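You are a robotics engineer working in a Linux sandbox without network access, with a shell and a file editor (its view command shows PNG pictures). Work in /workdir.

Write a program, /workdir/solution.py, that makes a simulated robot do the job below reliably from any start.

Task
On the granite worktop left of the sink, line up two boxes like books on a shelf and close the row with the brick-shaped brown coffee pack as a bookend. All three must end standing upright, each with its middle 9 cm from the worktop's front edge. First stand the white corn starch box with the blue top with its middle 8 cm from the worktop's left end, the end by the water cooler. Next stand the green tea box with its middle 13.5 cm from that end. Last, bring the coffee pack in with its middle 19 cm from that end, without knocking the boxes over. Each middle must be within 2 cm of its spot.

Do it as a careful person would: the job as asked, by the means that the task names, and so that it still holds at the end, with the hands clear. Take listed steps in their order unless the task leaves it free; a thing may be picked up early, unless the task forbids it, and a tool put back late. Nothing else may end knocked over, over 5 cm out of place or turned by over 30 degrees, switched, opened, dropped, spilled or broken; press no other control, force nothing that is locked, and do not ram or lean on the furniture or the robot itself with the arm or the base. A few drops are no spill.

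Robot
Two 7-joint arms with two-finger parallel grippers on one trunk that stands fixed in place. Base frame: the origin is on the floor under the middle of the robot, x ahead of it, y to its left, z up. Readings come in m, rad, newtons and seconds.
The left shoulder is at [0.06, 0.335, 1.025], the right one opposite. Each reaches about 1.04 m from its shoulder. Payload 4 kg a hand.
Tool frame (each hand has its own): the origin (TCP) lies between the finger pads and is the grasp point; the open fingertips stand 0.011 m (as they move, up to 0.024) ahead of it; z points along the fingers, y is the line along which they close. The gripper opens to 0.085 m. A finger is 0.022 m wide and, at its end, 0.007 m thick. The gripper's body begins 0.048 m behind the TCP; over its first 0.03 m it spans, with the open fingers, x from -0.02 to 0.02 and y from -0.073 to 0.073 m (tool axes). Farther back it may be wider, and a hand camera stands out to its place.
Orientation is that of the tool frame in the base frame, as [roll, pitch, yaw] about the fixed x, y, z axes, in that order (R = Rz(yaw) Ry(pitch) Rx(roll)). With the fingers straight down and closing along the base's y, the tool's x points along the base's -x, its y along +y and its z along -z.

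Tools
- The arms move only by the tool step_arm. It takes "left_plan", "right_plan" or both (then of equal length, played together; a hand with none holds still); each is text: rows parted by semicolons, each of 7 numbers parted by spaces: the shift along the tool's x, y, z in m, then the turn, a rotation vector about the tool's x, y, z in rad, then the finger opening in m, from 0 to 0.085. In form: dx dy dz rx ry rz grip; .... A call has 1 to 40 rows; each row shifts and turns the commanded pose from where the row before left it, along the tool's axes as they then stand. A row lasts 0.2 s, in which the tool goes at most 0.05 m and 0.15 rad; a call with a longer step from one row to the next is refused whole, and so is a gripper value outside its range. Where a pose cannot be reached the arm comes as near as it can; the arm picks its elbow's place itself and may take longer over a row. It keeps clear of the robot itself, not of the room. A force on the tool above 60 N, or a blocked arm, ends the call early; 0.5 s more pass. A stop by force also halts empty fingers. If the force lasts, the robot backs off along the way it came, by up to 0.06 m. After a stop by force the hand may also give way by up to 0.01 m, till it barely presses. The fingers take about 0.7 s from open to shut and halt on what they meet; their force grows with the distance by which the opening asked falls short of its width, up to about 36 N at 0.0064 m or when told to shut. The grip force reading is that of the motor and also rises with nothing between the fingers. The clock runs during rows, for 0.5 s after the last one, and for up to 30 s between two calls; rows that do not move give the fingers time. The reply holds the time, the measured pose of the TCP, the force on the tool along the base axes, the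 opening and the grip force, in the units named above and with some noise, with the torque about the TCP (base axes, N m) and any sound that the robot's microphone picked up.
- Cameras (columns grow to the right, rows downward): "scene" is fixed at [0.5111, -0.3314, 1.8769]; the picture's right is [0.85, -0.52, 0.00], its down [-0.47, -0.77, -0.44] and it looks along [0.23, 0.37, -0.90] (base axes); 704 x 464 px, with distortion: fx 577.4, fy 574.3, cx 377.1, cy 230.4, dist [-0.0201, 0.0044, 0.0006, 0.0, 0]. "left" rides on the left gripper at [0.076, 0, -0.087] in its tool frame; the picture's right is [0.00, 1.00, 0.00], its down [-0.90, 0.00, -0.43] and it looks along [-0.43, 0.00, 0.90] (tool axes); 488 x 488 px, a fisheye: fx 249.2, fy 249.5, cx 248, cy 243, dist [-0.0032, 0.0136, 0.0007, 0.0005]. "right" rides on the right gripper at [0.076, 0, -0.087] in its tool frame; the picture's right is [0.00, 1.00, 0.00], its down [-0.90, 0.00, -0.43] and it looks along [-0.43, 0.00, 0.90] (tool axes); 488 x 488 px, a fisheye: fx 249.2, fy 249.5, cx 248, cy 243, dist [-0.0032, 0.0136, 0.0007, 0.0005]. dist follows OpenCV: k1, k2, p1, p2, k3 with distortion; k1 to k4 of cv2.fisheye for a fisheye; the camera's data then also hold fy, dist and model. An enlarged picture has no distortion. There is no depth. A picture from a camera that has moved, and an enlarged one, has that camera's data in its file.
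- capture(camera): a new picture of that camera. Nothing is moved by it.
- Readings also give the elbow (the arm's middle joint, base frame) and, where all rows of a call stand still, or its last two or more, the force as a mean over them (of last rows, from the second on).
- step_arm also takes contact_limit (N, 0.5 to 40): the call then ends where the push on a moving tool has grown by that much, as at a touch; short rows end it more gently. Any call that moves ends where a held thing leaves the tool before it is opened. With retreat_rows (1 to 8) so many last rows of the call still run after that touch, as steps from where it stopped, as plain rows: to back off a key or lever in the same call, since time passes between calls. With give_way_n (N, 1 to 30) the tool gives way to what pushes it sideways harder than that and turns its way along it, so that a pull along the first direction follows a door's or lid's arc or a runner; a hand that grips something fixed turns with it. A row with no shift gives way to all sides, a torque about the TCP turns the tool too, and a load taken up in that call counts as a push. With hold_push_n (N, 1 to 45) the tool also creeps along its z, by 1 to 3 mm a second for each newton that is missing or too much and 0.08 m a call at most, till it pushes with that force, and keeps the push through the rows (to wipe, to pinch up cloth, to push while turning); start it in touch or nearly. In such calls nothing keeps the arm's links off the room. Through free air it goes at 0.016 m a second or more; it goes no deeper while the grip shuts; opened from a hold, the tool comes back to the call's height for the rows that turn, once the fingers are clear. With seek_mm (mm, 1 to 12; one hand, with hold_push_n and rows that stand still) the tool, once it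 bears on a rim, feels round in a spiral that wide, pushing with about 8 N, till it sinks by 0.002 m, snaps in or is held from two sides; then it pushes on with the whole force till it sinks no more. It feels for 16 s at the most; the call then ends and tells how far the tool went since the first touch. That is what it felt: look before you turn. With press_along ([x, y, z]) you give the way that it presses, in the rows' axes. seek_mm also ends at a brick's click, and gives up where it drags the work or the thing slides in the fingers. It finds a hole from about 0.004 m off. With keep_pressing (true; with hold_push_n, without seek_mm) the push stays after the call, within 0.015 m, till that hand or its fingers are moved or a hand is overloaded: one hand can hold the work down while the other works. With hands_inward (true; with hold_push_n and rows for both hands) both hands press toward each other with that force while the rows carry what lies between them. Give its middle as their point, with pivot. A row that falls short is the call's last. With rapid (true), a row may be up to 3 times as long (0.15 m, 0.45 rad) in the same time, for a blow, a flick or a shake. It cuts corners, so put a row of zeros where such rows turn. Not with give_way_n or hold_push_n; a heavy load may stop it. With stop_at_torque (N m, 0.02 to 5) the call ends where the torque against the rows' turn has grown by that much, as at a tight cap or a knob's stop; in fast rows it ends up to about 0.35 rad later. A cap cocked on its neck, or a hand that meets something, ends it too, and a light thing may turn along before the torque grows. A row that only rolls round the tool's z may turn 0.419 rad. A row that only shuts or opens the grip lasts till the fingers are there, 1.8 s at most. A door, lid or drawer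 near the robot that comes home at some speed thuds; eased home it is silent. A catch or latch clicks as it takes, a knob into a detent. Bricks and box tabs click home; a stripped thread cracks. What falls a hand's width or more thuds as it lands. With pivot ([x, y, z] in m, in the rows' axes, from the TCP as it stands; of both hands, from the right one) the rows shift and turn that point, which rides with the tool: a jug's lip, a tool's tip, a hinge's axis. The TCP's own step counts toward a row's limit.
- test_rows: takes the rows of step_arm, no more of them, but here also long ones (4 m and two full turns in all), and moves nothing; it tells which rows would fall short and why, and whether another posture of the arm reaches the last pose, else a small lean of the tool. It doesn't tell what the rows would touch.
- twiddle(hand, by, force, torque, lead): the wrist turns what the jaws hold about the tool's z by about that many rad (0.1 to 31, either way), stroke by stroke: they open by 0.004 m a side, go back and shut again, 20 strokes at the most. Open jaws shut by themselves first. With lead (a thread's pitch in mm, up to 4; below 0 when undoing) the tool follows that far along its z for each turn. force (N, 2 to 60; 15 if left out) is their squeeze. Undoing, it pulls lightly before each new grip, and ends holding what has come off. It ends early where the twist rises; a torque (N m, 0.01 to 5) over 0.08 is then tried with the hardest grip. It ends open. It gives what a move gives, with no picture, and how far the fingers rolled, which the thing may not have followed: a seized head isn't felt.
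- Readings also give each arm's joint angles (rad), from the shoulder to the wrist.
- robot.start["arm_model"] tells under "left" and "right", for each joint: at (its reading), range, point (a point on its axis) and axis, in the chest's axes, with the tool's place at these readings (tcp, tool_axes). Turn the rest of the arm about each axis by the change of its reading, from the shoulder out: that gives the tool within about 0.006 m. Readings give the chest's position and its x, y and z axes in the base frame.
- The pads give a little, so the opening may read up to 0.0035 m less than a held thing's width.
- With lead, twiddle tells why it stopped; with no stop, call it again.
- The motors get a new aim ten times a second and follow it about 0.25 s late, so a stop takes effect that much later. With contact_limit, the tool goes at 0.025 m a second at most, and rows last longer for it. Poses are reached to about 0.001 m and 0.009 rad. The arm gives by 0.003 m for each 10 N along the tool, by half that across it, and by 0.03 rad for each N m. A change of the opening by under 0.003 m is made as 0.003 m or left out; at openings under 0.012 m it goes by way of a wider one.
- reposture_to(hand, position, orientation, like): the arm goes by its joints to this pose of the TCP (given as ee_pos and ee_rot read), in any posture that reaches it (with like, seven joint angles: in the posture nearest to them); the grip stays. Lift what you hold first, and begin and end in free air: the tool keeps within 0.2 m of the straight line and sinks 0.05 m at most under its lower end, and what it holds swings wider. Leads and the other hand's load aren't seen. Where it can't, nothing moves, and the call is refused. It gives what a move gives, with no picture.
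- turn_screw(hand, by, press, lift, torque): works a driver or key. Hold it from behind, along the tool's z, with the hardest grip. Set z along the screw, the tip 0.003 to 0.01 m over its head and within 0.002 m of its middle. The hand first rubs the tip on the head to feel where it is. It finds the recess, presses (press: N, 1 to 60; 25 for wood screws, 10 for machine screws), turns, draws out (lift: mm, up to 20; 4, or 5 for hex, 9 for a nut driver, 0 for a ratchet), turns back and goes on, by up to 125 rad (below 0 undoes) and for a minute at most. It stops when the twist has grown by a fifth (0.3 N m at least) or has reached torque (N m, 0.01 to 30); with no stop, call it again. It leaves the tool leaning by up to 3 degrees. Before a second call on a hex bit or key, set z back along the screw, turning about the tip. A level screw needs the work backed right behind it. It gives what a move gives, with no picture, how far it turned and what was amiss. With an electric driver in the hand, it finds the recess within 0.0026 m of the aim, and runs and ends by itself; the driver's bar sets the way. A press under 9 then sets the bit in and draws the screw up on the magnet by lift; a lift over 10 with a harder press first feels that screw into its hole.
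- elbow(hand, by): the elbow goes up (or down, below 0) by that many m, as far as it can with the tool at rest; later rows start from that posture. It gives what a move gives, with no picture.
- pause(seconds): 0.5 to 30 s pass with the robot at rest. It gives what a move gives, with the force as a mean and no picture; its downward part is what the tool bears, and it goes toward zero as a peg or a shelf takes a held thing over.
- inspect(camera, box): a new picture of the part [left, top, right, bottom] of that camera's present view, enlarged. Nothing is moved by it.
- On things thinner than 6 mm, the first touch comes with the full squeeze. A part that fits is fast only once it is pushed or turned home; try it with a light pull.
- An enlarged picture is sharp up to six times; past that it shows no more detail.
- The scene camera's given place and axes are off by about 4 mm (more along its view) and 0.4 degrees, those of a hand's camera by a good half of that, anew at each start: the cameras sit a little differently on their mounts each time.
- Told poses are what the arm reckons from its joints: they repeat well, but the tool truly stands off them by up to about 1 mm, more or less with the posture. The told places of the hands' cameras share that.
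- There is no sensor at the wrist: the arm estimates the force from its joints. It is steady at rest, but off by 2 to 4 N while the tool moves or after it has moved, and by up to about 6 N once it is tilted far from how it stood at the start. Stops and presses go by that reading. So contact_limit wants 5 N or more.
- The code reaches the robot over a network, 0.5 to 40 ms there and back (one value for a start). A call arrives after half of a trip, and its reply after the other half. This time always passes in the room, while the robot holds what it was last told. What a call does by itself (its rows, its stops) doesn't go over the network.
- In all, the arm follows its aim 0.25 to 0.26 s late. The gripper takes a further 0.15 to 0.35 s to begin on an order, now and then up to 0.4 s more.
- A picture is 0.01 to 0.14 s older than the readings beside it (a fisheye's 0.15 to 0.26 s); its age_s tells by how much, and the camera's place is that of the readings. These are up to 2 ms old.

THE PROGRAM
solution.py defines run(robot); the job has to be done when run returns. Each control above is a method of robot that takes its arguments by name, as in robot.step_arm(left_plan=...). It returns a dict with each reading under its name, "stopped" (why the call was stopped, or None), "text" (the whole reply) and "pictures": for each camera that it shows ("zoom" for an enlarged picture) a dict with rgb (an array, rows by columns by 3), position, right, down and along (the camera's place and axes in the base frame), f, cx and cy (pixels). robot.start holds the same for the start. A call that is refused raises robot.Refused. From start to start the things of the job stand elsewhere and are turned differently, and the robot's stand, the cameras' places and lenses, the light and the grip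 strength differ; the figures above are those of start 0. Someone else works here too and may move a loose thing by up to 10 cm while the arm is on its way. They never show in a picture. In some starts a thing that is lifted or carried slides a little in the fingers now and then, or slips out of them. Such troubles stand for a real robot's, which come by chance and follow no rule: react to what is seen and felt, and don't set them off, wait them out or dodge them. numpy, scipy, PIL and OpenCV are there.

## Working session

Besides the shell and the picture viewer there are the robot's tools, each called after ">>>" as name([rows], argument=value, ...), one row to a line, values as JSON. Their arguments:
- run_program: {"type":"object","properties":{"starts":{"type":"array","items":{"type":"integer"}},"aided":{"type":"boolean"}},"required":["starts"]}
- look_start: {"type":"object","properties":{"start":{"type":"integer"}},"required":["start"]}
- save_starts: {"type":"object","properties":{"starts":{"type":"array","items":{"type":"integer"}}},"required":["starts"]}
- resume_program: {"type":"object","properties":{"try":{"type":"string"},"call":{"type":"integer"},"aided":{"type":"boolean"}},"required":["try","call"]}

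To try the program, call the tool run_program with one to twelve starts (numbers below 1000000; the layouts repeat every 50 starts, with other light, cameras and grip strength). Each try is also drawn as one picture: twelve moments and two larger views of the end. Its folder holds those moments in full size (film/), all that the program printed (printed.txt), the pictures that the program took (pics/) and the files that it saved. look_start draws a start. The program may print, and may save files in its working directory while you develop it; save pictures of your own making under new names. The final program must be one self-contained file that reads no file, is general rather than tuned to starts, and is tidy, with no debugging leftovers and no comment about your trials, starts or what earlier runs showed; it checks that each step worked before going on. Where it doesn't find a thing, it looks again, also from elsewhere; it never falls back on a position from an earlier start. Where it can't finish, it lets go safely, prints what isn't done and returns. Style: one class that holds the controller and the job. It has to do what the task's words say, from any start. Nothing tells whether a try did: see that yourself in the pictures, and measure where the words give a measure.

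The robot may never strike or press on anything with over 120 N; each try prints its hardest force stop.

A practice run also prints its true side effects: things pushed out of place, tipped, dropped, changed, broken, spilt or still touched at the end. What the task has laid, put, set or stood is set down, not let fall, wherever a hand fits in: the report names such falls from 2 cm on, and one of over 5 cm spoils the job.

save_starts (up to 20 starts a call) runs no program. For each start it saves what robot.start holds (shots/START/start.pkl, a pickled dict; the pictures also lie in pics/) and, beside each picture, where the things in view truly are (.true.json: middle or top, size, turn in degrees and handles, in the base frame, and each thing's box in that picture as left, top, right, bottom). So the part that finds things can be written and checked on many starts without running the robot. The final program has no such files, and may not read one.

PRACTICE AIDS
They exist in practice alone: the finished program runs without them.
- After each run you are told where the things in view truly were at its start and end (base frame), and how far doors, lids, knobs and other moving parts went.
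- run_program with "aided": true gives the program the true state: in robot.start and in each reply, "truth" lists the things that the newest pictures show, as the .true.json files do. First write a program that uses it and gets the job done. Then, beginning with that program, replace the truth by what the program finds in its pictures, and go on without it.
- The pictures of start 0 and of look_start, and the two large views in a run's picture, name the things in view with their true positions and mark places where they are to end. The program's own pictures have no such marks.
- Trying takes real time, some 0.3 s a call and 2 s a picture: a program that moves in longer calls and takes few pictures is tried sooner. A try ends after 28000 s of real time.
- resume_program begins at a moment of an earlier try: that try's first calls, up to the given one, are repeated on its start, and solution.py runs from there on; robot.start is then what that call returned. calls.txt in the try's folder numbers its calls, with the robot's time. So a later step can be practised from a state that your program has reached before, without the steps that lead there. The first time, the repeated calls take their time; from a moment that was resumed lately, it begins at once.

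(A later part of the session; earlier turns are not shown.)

View /tmp/m0.png

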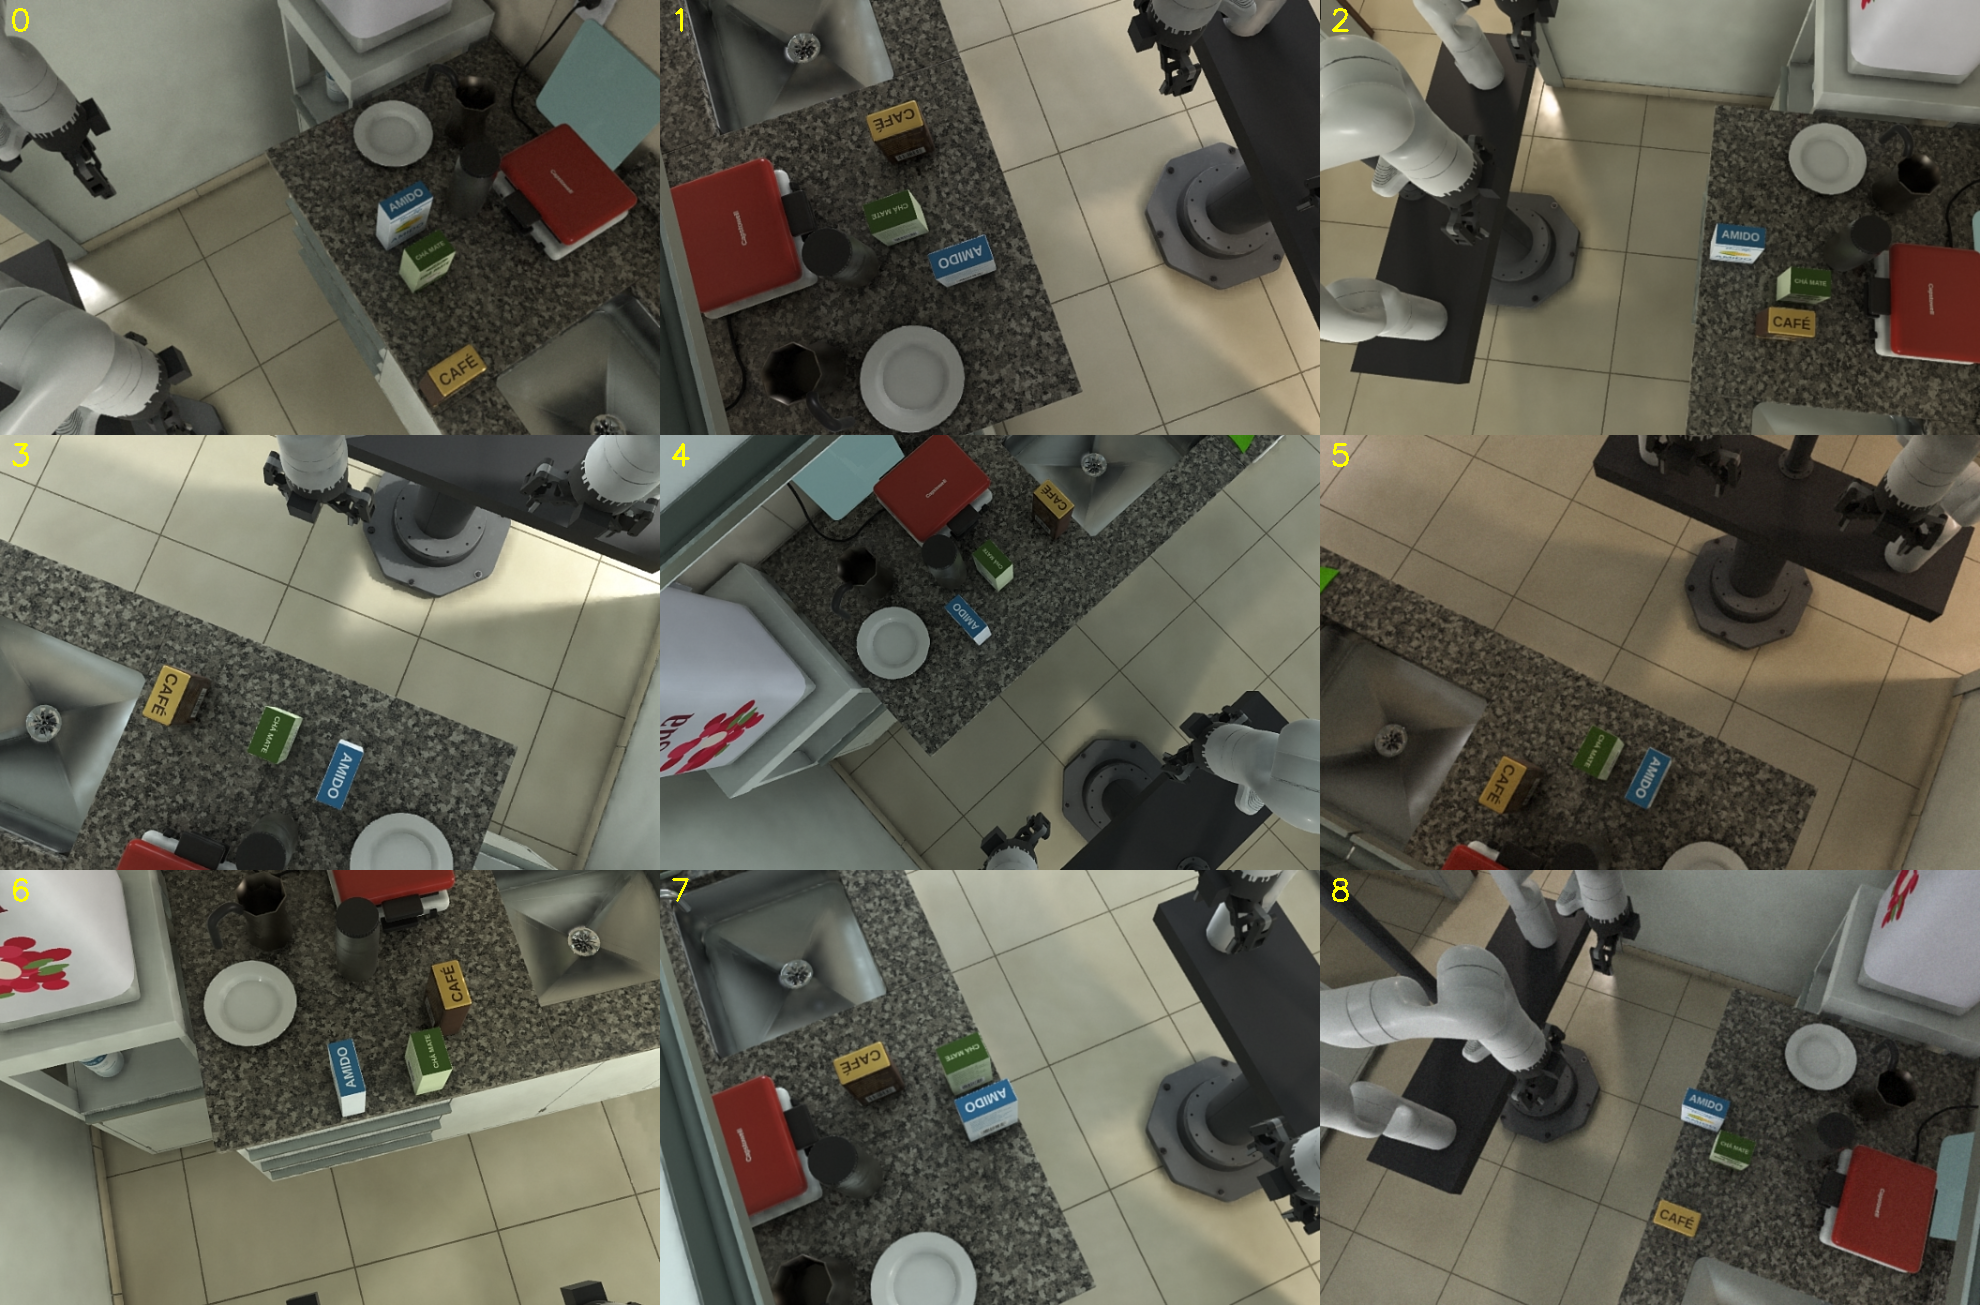

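View /tmp/m1.png

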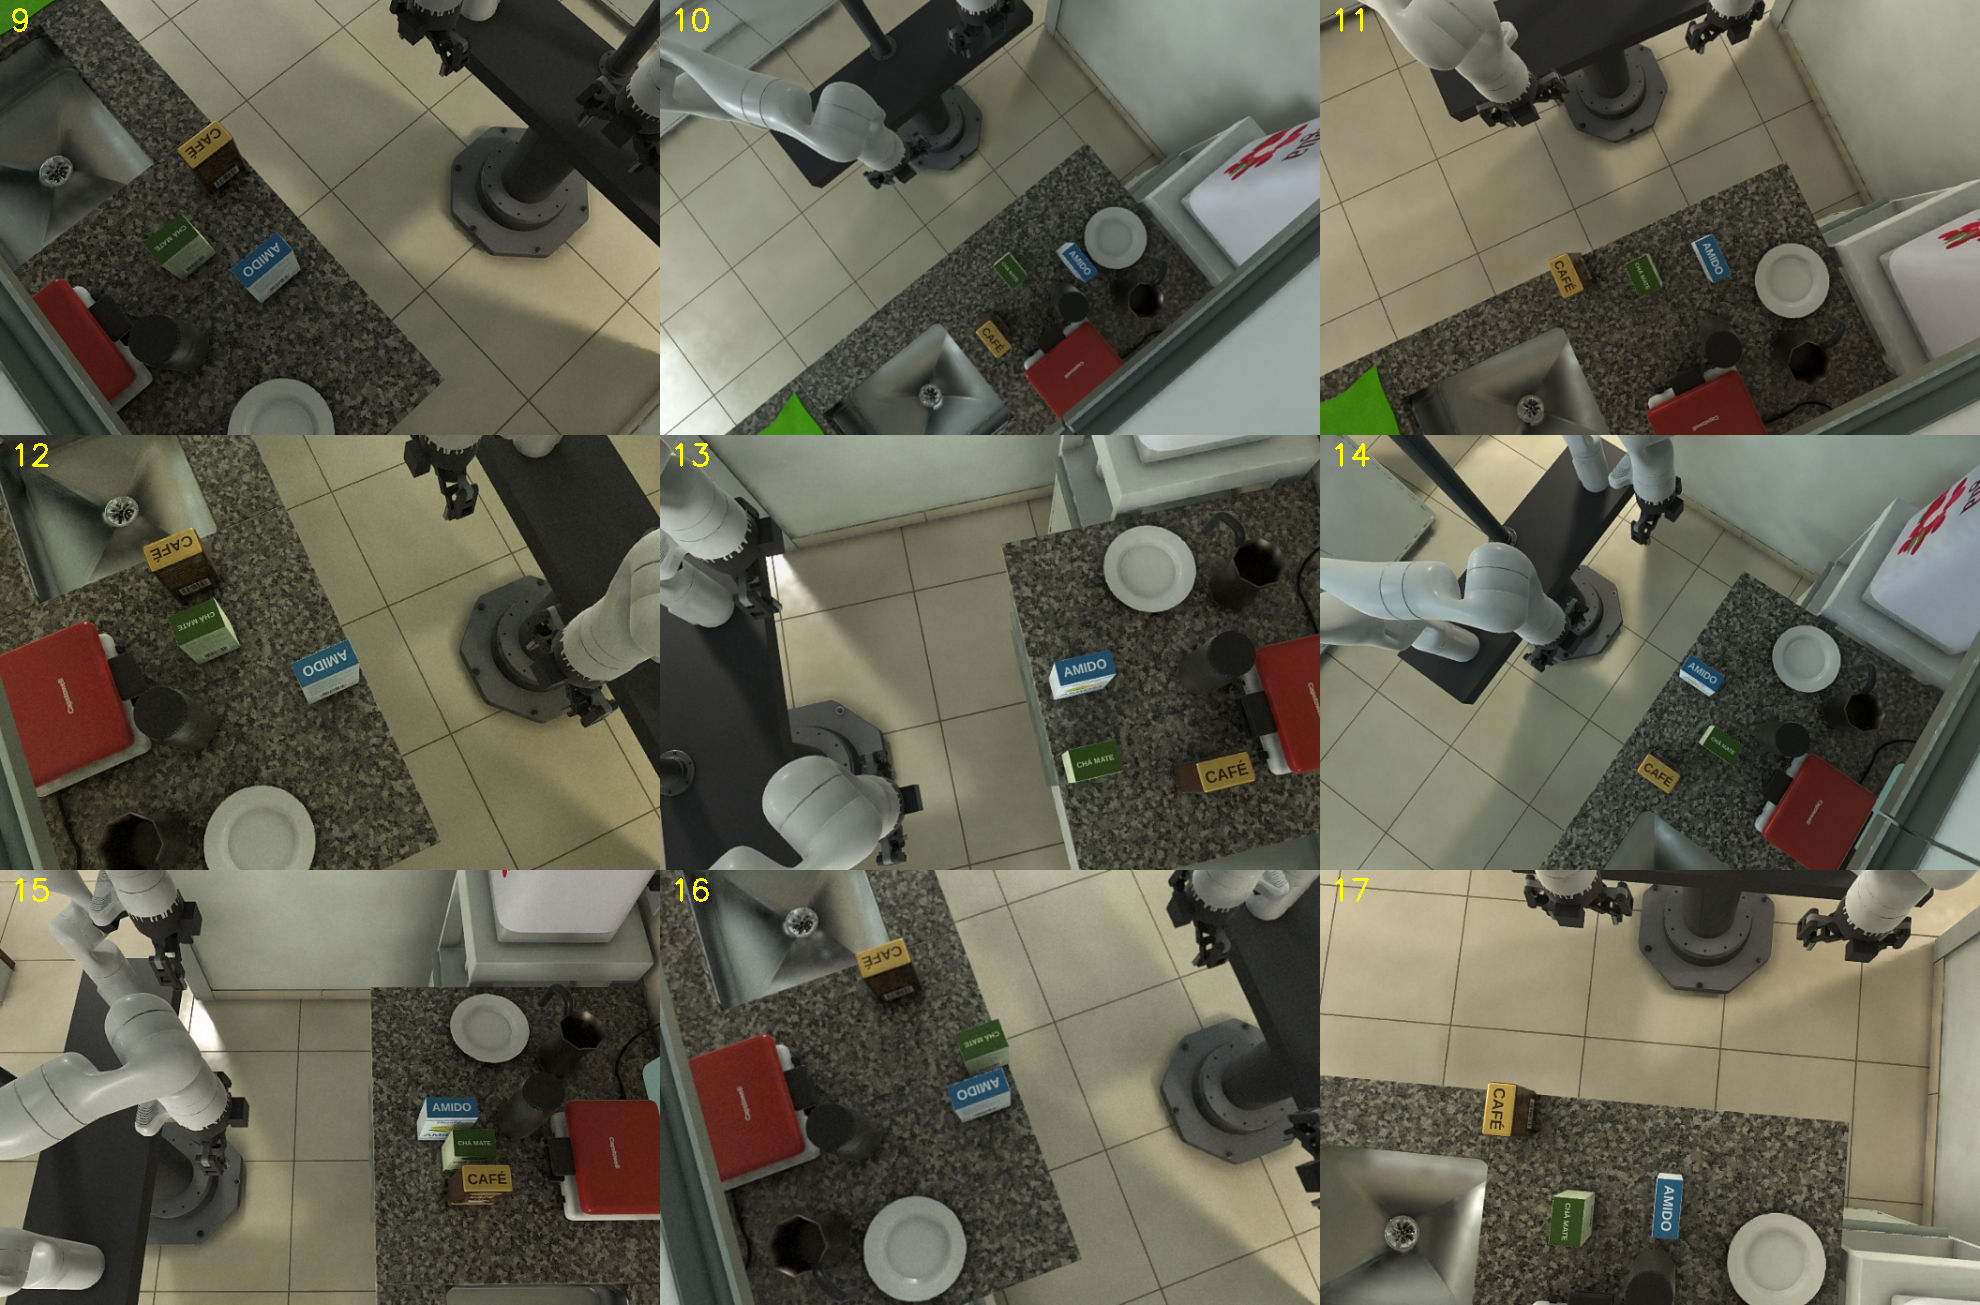

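View /tmp/m2.png

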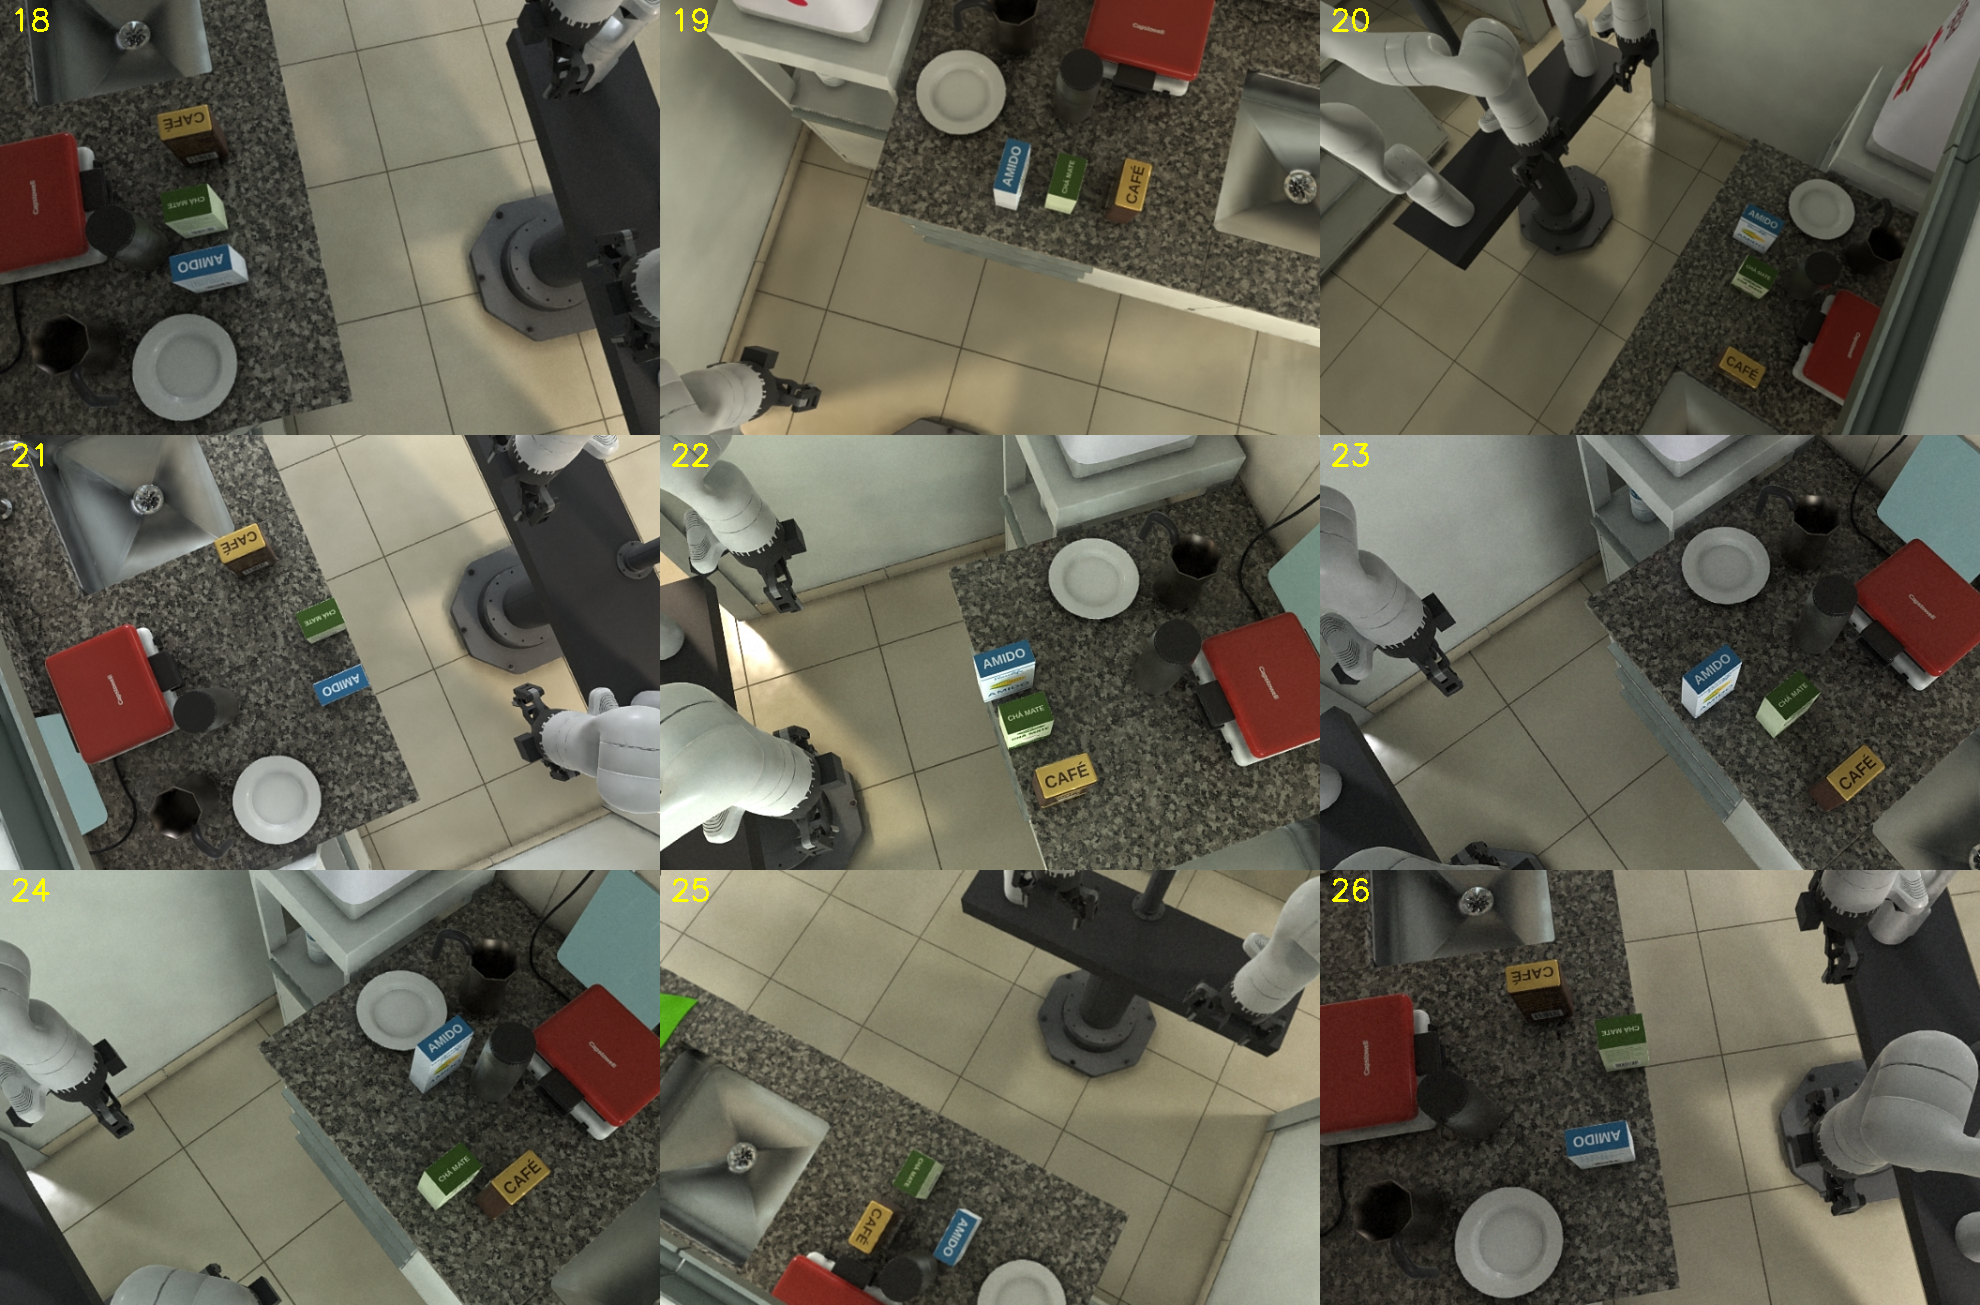

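```bash
cd /workdir; python3 -c "
import pickle, json, numpy as np
for i in range(30):
    s=pickle.load(open(f'shots/{i}/start.pkl','rb'))
    t={}
    for c in ('left','right','scene'):
        for th in json.load(open(f'shots/{i}/pics/000_{c}.true.json'))['things']: t[th['name']]=th
    w=t.get('granite worktop left end')
    rel=''
    if w:
        F=w['top'][0]-.15; L=w['top'][1]+.33
        rel=' '.join('(%.3f %.3f)'%(t[n]['centre'][0]-F,L-t[n]['centre'][1]) for n in ('corn starch box','mate tea box','coffee pack'))
    print(i,s['left_joint angles'],s['right_joint angles'],s['chest position'],rel)
"
python3 -c "
import cv2,numpy as np
ims=[cv2.imread(f'/workdir/shots/{i}/pics/000_scene.png') for i in (17,22)]
a=cv2.resize(ims[0][0:130,130:660],None,fx=3,fy=3,interpolation=cv2.INTER_CUBIC)
b=cv2.resize(ims[1][130:464,300:704],None,fx=3,fy=3,interpolation=cv2.INTER_CUBIC)
o=np.zeros((a.shape[0]+b.shape[0],a.shape[1],3),np.uint8); o[:a.shape[0]]=a; o[a.shape[0]:,:b.shape[1]]=b
cv2.imwrite('/tmp/a.png',o)"
```

```text
0 [0.073, 0.105, -0.239, 1.312, 0.024, 1.728, 2.834] [0.55, 0.11, -0.061, 1.381, 0.007, 1.653, 2.531] [-0.0002, 0.0, 1.0248] (0.138 0.309) (0.126 0.404) (0.044 0.593)
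1 [0.15, 0.054, -0.421, 1.407, 0.023, 1.684, 2.573] [0.047, 0.281, -0.557, 1.286, 0.148, 1.614, 2.564] [0.0001, -0.0, 1.0248] (0.107 0.253) (0.188 0.359) (0.136 0.493)
2 [0.511, 0.066, -0.056, 1.358, 0.003, 1.717, 2.576] [0.51, 0.044, -0.019, 1.262, 0.0, 1.836, 2.613] [-0.0, 0.0001, 1.0248] (0.057 0.340) (0.192 0.408) (0.157 0.485)
3 [0.522, 0.082, -0.054, 1.285, 0.003, 1.777, 2.569] [0.014, 0.267, -0.567, 1.306, 0.143, 1.609, 2.58] [-0.0001, 0.0001, 1.0248] (0.141 0.260) (0.125 0.378) (0.128 0.545)
4 [-0.141, 0.206, -0.639, 1.382, 0.122, 1.593, 2.658] [0.606, 0.077, 0.038, 1.333, -0.005, 1.728, 2.574] [0.0001, -0.0001, 1.0247] (0.156 0.272) (0.214 0.397) (0.219 0.578)
5 [0.513, -0.003, 0.014, 1.395, 0.0, 1.749, 2.642] [0.625, 0.155, -0.009, 1.22, 0.002, 1.766, 2.508] [0.0001, 0.0, 1.0249] (0.119 0.282) (0.119 0.382) (0.232 0.489)
6 [-0.204, 0.248, -0.777, 1.358, 0.175, 1.602, 2.592] [0.639, 0.168, -0.012, 1.264, 0.002, 1.712, 2.491] [-0.0001, -0.0002, 1.0248] (0.048 0.244) (0.048 0.383) (0.147 0.444)
7 [0.016, 0.239, -0.517, 1.354, 0.117, 1.58, 2.621] [0.482, 0.002, -0.023, 1.405, 0.0, 1.737, 2.639] [0.0, -0.0001, 1.0248] (0.045 0.320) (0.047 0.414) (0.200 0.459)
8 [0.248, 0.309, -0.356, 1.234, 0.105, 1.614, 2.557] [0.03, 0.257, -0.534, 1.286, 0.131, 1.632, 2.599] [0.0001, -0.0, 1.0247] (0.032 0.347) (0.115 0.409) (0.053 0.577)
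9 [0.468, 0.122, -0.168, 1.4, 0.021, 1.621, 2.506] [-0.145, 0.255, -0.703, 1.449, 0.164, 1.494, 2.587] [-0.0001, -0.0, 1.0247] (0.098 0.315) (0.182 0.442) (0.045 0.529)
10 [0.524, 0.075, -0.047, 1.311, 0.003, 1.754, 2.573] [0.031, 0.297, -0.593, 1.314, 0.164, 1.58, 2.538] [0.0, 0.0001, 1.0247] (0.221 0.241) (0.134 0.384) (0.232 0.515)
11 [-0.435, 0.342, -1.129, 1.468, 0.307, 1.525, 2.454] [-0.079, 0.225, -0.607, 1.295, 0.127, 1.658, 2.637] [-0.0, 0.0001, 1.0248] (0.121 0.262) (0.094 0.405) (0.028 0.544)
12 [-0.066, 0.271, -0.658, 1.358, 0.164, 1.567, 2.567] [-0.002, 0.314, -0.646, 1.372, 0.187, 1.518, 2.508] [-0.0001, 0.0001, 1.0249] (0.053 0.297) (0.201 0.439) (0.192 0.557)
13 [0.499, 0.037, -0.031, 1.344, 0.0, 1.761, 2.609] [-0.079, 0.279, -0.672, 1.419, 0.173, 1.503, 2.557] [-0.0001, -0.0, 1.0247] (0.066 0.287) (0.048 0.428) (0.234 0.489)
14 [0.028, 0.26, -0.527, 1.417, 0.131, 1.499, 2.592] [-0.005, 0.293, -0.635, 1.29, 0.173, 1.613, 2.539] [-0.0, 0.0001, 1.0246] (0.058 0.304) (0.180 0.407) (0.099 0.531)
15 [0.599, 0.127, -0.012, 1.244, 0.002, 1.77, 2.532] [0.0, 0.295, -0.627, 1.316, 0.171, 1.585, 2.538] [0.0001, -0.0, 1.0247] (0.128 0.339) (0.167 0.398) (0.179 0.464)
16 [0.002, 0.229, -0.52, 1.3, 0.113, 1.641, 2.639] [-0.492, 0.351, -1.197, 1.482, 0.326, 1.527, 2.443] [-0.0001, -0.0, 1.0247] (0.062 0.303) (0.030 0.380) (0.134 0.561)
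17 [-0.283, 0.319, -0.949, 1.436, 0.258, 1.517, 2.485] [-0.536, 0.328, -1.201, 1.503, 0.304, 1.517, 2.478] [-0.0001, -0.0001, 1.0249] (0.160 0.305) (0.197 0.459) (0.032 0.580)
18 [0.553, 0.068, -0.005, 1.297, 0.0, 1.777, 2.585] [0.515, 0.047, -0.019, 1.265, 0.002, 1.829, 2.608] [0.0001, 0.0001, 1.0247] (0.170 0.246) (0.181 0.349) (0.160 0.477)
19 [-0.45, 0.34, -1.141, 1.473, 0.309, 1.524, 2.459] [0.531, 0.024, 0.014, 1.333, 0.002, 1.785, 2.623] [0.0001, 0.0001, 1.0247] 
20 [0.031, 0.316, -0.616, 1.36, 0.182, 1.517, 2.512] [-0.059, 0.246, -0.613, 1.356, 0.141, 1.583, 2.602] [-0.0, 0.0, 1.0247] (0.132 0.273) (0.178 0.380) (0.235 0.572)
21 [0.024, 0.229, -0.48, 1.449, 0.105, 1.489, 2.641] [0.469, 0.005, -0.04, 1.401, 0.002, 1.735, 2.632] [0.0, 0.0001, 1.0249] (0.046 0.265) (0.034 0.388) (0.111 0.563)
22 [-0.267, 0.377, -1.026, 1.401, 0.321, 1.539, 2.403] [-0.044, 0.232, -0.579, 1.297, 0.127, 1.648, 2.627] [0.0001, -0.0, 1.025] (0.028 0.253) (0.034 0.341) (0.058 0.452)
23 [0.089, 0.182, -0.347, 1.347, 0.063, 1.623, 2.714] [0.539, 0.075, -0.024, 1.274, 0.002, 1.792, 2.578] [-0.0001, 0.0, 1.0248] (0.058 0.288) (0.135 0.395) (0.122 0.544)
24 [0.061, 0.241, -0.457, 1.431, 0.106, 1.494, 2.627] [-0.459, 0.354, -1.173, 1.471, 0.328, 1.529, 2.436] [-0.0001, -0.0001, 1.0246] (0.220 0.241) (0.093 0.408) (0.159 0.480)
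25 [0.07, 0.145, -0.311, 1.314, 0.045, 1.688, 2.77] [0.56, 0.12, -0.052, 1.278, 0.007, 1.744, 2.531] [0.0001, 0.0, 1.025] (0.187 0.276) (0.125 0.400) (0.242 0.417)
26 [-0.068, 0.257, -0.644, 1.319, 0.154, 1.614, 2.588] [0.618, 0.14, -0.016, 1.382, 0.002, 1.62, 2.508] [-0.0001, -0.0, 1.0247] (0.080 0.226) (0.024 0.390) (0.145 0.498)
27 [0.3, 0.045, -0.257, 1.433, 0.012, 1.665, 2.587] [0.557, 0.063, -0.002, 1.346, 0.0, 1.731, 2.585] [-0.0, 0.0001, 1.0249] (0.048 0.231) (0.153 0.354) (0.113 0.453)
28 [-0.721, 0.281, -1.356, 1.288, 0.281, 1.782, 2.576] [0.637, 0.176, -0.031, 1.363, 0.005, 1.602, 2.473] [-0.0001, 0.0001, 1.0247] (0.143 0.273) (0.051 0.366) (0.188 0.522)
29 [0.579, 0.11, -0.021, 1.286, 0.0, 1.745, 2.539] [-0.218, 0.237, -0.773, 1.353, 0.164, 1.618, 2.609] [-0.0002, 0.0001, 1.0248] (0.104 0.299) (0.069 0.362) (0.114 0.477)
```

View /tmp/a.png

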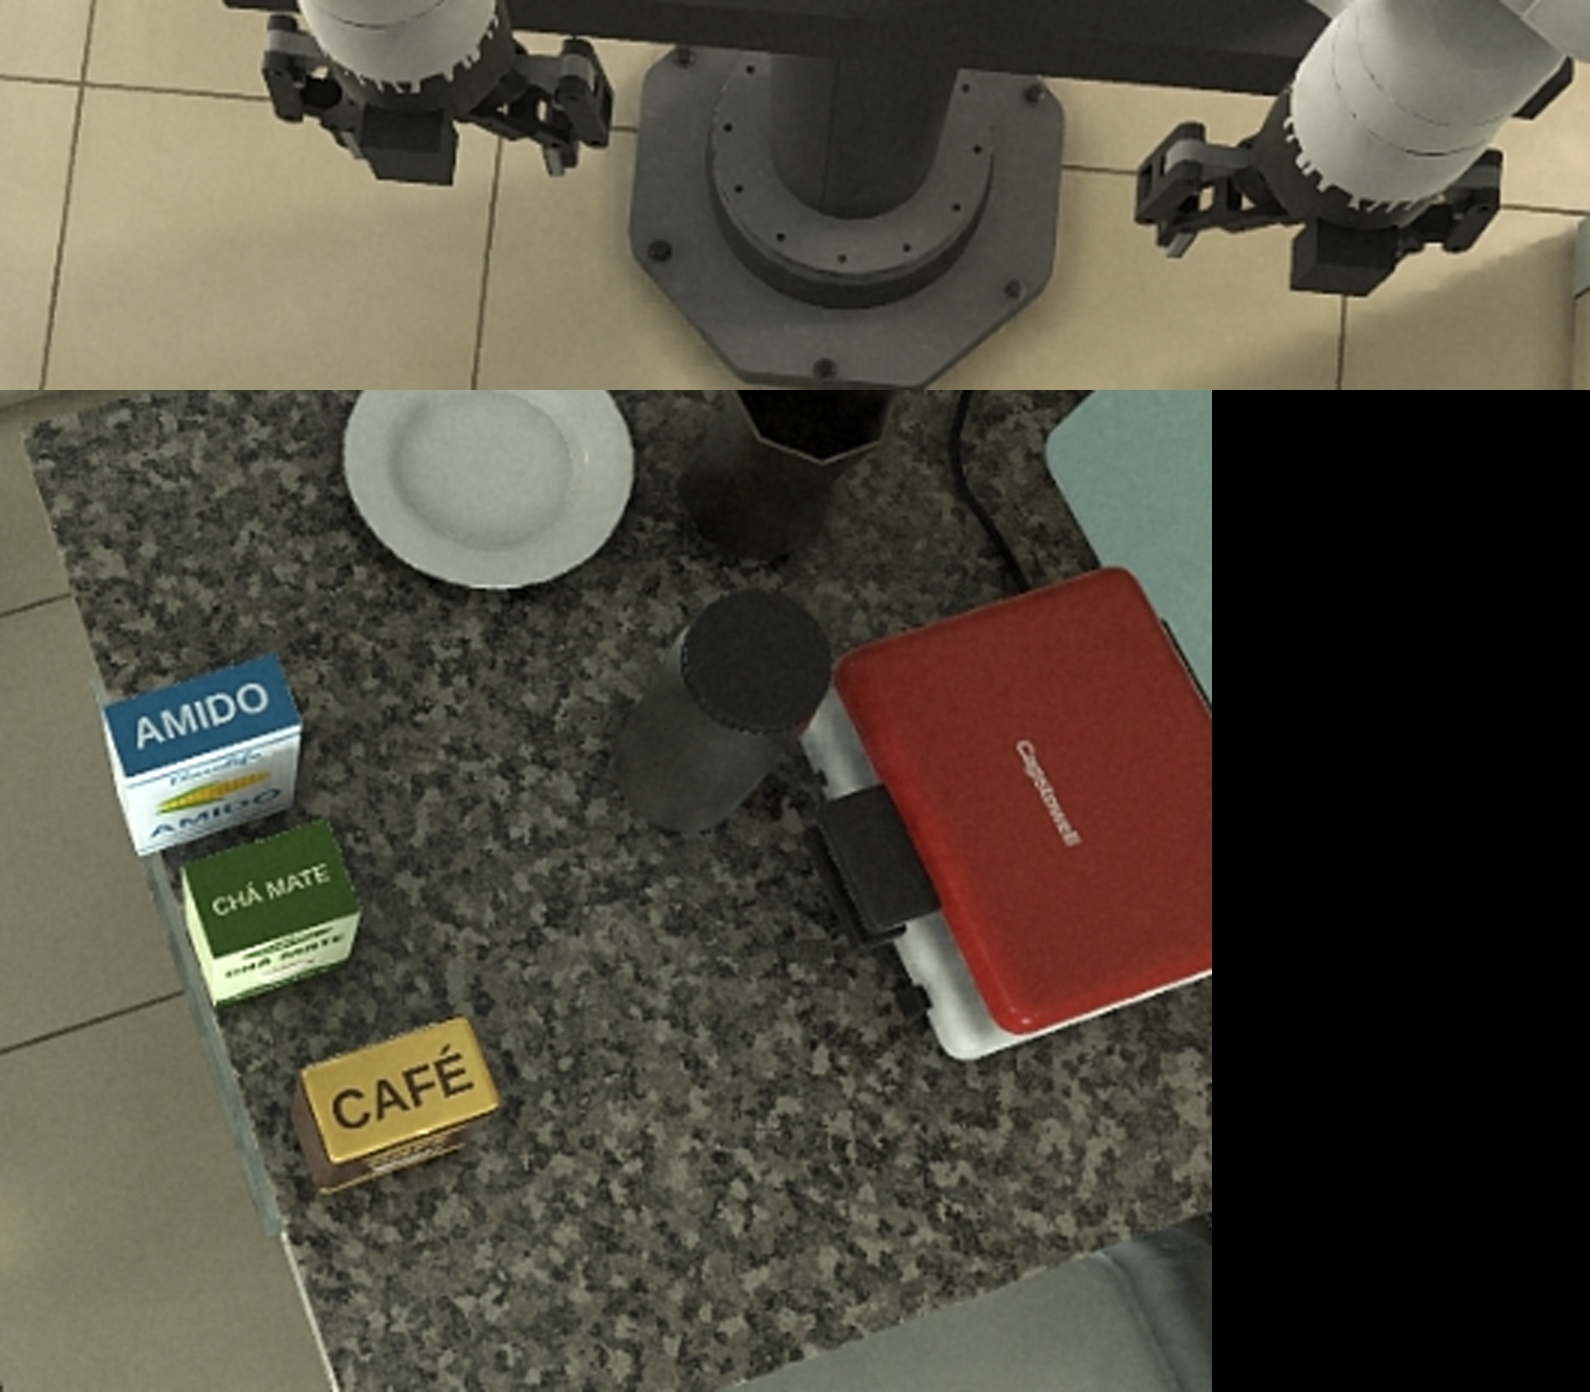

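```bash
mkdir -p /workdir/dev; cd /workdir; cat > dev/base.py <<'EOF'
import numpy as np, pickle, time
from scipy.spatial.transform import Rotation as Rot
class B:
    def __init__(s, robot):
        s.r=robot; s.st=dict(robot.start); s.grip={'left':.085,'right':.085}; s.n=0
    def upd(s, rep):
        s.st.update({k:v for k,v in rep.items() if k!='pictures'}); return rep
    def pose(s,h):
        return np.array(s.st[h+'_ee_pos']), Rot.from_euler('xyz',s.st[h+'_ee_rot']).as_matrix()
    def rows(s,p0,R0,way,grip,step=.04,turn=.14):
        out=[]
        for p1,R1 in way:
            rv=Rot.from_matrix(R0.T@R1).as_rotvec(); d=np.asarray(p1)-p0
            n=max(1,int(np.ceil(max(np.linalg.norm(d)/step,np.linalg.norm(rv)/turn))))
            for i in range(n):
                R=R0@Rot.from_rotvec(rv*i/n).as_matrix()
                out.append([*(R.T@d/n),*(rv/n),grip])
            p0,R0=np.asarray(p1),R1
        return out
    def txt(s,rows): return '; '.join(' '.join('%.5f'%v for v in r) for r in rows)
    def move(s,h,way,grip=None,step=.04,turn=.14,**kw):
        if grip is not None: s.grip[h]=grip
        rows=s.rows(*s.pose(h),way,s.grip[h],step,turn)
        for i in range(0,len(rows),40):
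            rep=s.upd(s.r.step_arm(**{h+'_plan':s.txt(rows[i:i+40])},**kw))
            if rep['stopped']: print('STOP',rep['stopped']); break
        p,R=s.pose(h)
        print(h,'t=%.1f'%s.st['time'],'err',np.round(p-way[-1][0],4),np.round(Rot.from_matrix(R@way[-1][1].T).as_rotvec(),3),s.st[h+'_joint angles'],s.st[h+'_force'],s.st[h+'_grip_width'],s.st[h+'_grasp_force'])
        return rep
    def jaws(s,h,w):
        s.grip[h]=w
        return s.upd(s.r.step_arm(**{h+'_plan':s.txt([[0]*6+[w]])}))
    def flip(s,h):
        sg=-1 if h=='left' else 1
        s.upd(s.r.step_arm(**{h+'_plan':s.txt([[0,0,0,0,0,sg*np.pi/8,.085]]*8)}))
    def keep(s,name,rep):
        pickle.dump(rep,open(name+'.pkl','wb'))
def tool(pitch,yaw=0.):
    t=np.radians(pitch)
    R=np.array([[np.cos(t),0,np.sin(t)],[0,-1,0],[np.sin(t),0,-np.cos(t)]])
    return Rot.from_euler('z',yaw).as_matrix()@R
def proj(pic,P):
    d=np.asarray(P)-pic['position']; return pic['cx']+pic['f']*(d@pic['right'])/(d@pic['along']), pic['cy']+pic['f']*(d@pic['down'])/(d@pic['along'])
EOF
cat dev/base.py > solution.py; cat >> solution.py <<'EOF'
def run(robot):
    b=B(robot); sc=robot.start['pictures']['scene']
    b.flip('right'); print(b.st['text'])
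    p,R=b.pose('right')
    P=np.array([.66,-.06,1.38])
    print(robot.test_rows(right_plan=b.txt(b.rows(p,R,[(np.array([1.05,0,1.1]),tool(30))],.085))))
    print(robot.test_rows(right_plan=b.txt(b.rows(p,R,[(np.array([.7,0,1.1]),tool(60))],.085))))
    rep=b.move('right',[(np.array([.5,-.1,1.25]),tool(45)),(P,tool(90))]); print(rep['text'], rep['pictures'].keys())
    def shot(name):
        p,R=b.pose('right'); u,v=proj(sc,p-R[:,2]*.08)
        rep=robot.inspect(camera='scene',box=[int(max(0,u-170)),int(max(0,v-170)),int(min(704,u+170)),int(min(464,v+170))])
        print(rep['text']); rep['pose']=(p,R,b.st['right_grip_width']); b.keep(name,rep)
    shot('top85')
    b.jaws('right',.05); shot('top50')
    b.jaws('right',.04); shot('top40')
    b.move('right',[(P,tool(90)@Rot.from_euler('z',-np.pi/2).as_matrix())],grip=.05); shot('side50')
    b.move('right',[(P,tool(90))],grip=.085)
    b.move('right',[(np.array([.72,-.2,1.16]),tool(60))]); b.keep('r1',robot.capture(camera='right'))
    b.flip('left')
    b.move('left',[(np.array([.7,.15,1.16]),tool(60))]); b.keep('l1',robot.capture(camera='left'))
    b.keep('l1z',robot.inspect(camera='left',box=[100,50,400,350]))
    b.keep('s1',robot.capture(camera='scene'))
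EOF
```

```text
(no output)
```

>>> run_program(starts=[17], aided=true)

```text
start 17: the program ran to its end; ended at 23 s after 19 calls; force stops 0; side effects: none; picture: runs/003_start17/film.png
truly, at the start (base frame, m): corn starch box middle [0.84, -0.045, 0.97], turned 0.0 degrees; granite worktop left end top [0.83, -0.07, 0.9], turned -90.0 degrees; mate tea box middle [0.877, -0.199, 0.96], turned 0.0 degrees; coffee pack middle [0.712, -0.32, 0.967], turned 0.0 degrees
truly, at the end (base frame, m): corn starch box middle [0.84, -0.045, 0.97], turned 0.0 degrees; granite worktop left end top [0.83, -0.07, 0.9], turned -90.0 degrees; mate tea box middle [0.877, -0.199, 0.96], turned 0.0 degrees; coffee pack middle [0.712, -0.32, 0.967], turned 0.0 degrees; steel flask lid middle [0.965, -0.06, 1.065], turned -90.0 degrees; steel flask middle [0.965, -0.06, 0.984], turned -90.0 degrees; white saucer middle [0.93, 0.15, 0.91], turned -90.0 degrees; sandwich toaster switch middle [1.023, -0.223, 0.922], turned to -10.0 degrees (shut -10.0, open 10.0); coffee pot middle [1.061, 0.115, 0.979], turned -65.0 degrees; sandwich toaster lid middle [1.113, -0.155, 0.986], turned to -0.0 degrees (shut 0.0, open 96.0)
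truly, parts that move: sandwich toaster switch turns from -10 (shut) to 10 (open) degrees: -10 at the start, -10 to -10 on the way, -10 at the end; sandwich toaster lid turns from 0 (shut) to 96 (open) degrees: -0 at the start, -0 to -0 on the way, -0 at the end
': 0, 'foot_top_z': [0.9, 1.02]}, {'name': 'coffee pack', 'centre': [0.712, -0.32, 0.967], 'size': [0.085, 0.048, 0.135], 'yaw': 0.0, 'tilt': 0, 'foot_top_z': [0.9, 1.035]}], 'pictures': {}}
{'stopped': None, 'text': 'every row is in reach', 'every row is in reach': '', 'truth': [{'name': 'corn starch box', 'centre': [0.84, -0.045, 0.97], 'size': [0.09, 0.04, 0.14], 'yaw': 0.0, 'tilt': 0, 'foot_top_z': [0.9, 1.04]}, {'name': 'granite worktop left end', 'top': [0.83, -0.07, 0.9], 'size': [0.52, 0.24], 'yaw': -90.0}, {'name': 'mate tea box', 'centre': [0.877, -0.199, 0.96], 'size': [0.075, 0.05, 0.12], 'yaw': 0.0, 'tilt': 0, 'foot_top_z': [0.9, 1.02]}, {'name': 'coffee pack', 'centre': [0.712, -0.32, 0.967], 'size': [0.085, 0.048, 0.135], 'yaw': 0.0, 'tilt': 0, 'foot_top_z': [0.9, 1.035]}], 'pictures': {}}
right t=6.4 err [-0.0005  0.0016 -0.0001] [-0.     0.002  0.003] [1.531, 0.295, 1.058, 1.564, 1.58, 0.469, -1.869] [1.1, 0.5, -1.8] 0.0851 0.0
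time: 6.4
left_ee_pos: [0.4247, 0.1763, 1.101]
left_ee_rot: [-3.141, 0.0, 3.141]
left_force: [0.4, -0.3, -0.5]
left_torque: [0.09, 0.19, -0.04]
left_grip_width: 0.0851
left_grasp_force: 0.1
left_joint angles: [-0.283, 0.319, -0.949, 1.436, 0.258, 1.517, 2.485]
left_elbow: [0.1799, 0.3729, 1.4262]
right_ee_pos: [0.6595, -0.0584, 1.3799]
right_ee_rot: [2.998, -1.569, 0.147]
right_force: [1.1, 0.5, -1.8]
right_torque: [0.39, -0.13, -0.12]
right_grip_width: 0.0851
right_grasp_force: 0.0
right_joint angles: [1.531, 0.295, 1.058, 1.564, 1.58, 0.469, -1.869]
right_elbow: [0.074, -0.2031, 1.4262]
right joints allow a turn about the tool's z of: [3.665, -4.887]
chest position: [-0.0001, -0.0001, 1.0249]
chest axes: [[1.0, 0.0, 0.0], [0.0, 1.0, 0.0], [0.0, 0.0, 1.0]] dict_keys([])
1.61 times; it has an f, cx and cy of its own
1.60 times; it has an f, cx and cy of its own
1.60 times; it has an f, cx and cy of its own
right t=11.9 err [-0.0002 -0.0006  0.    ] [-0.004  0.002 -0.002] [1.517, 0.29, 1.035, 1.564, 1.585, 0.487, -0.297] [0.6, 1.1, -2.6] 0.0501 0.1
1.61 times; it has an f, cx and cy of its own
right t=14.9 err [-0.0001  0.0003 -0.0003] [ 0.007  0.001 -0.005] [1.536, 0.302, 1.066, 1.562, 1.573, 0.475, -1.878] [1.8, 0.6, -1.2] 0.0851 0.0
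right t=17.6 err [0.0003 0.0003 0.001 ] [-0.002 -0.005  0.006] [0.604, 0.293, 0.379, 1.663, 0.688, 0.234, -0.883] [0.7, 0.2, 0.3] 0.0851 0.0
left t=22.9 err [ 0.      0.     -0.0001] [ 0.003  0.    -0.   ] [1.269, 0.476, 1.225, 1.677, -0.586, 0.274, 0.143] [-1.2, -0.2, 0.3] 0.0851 0.0
```

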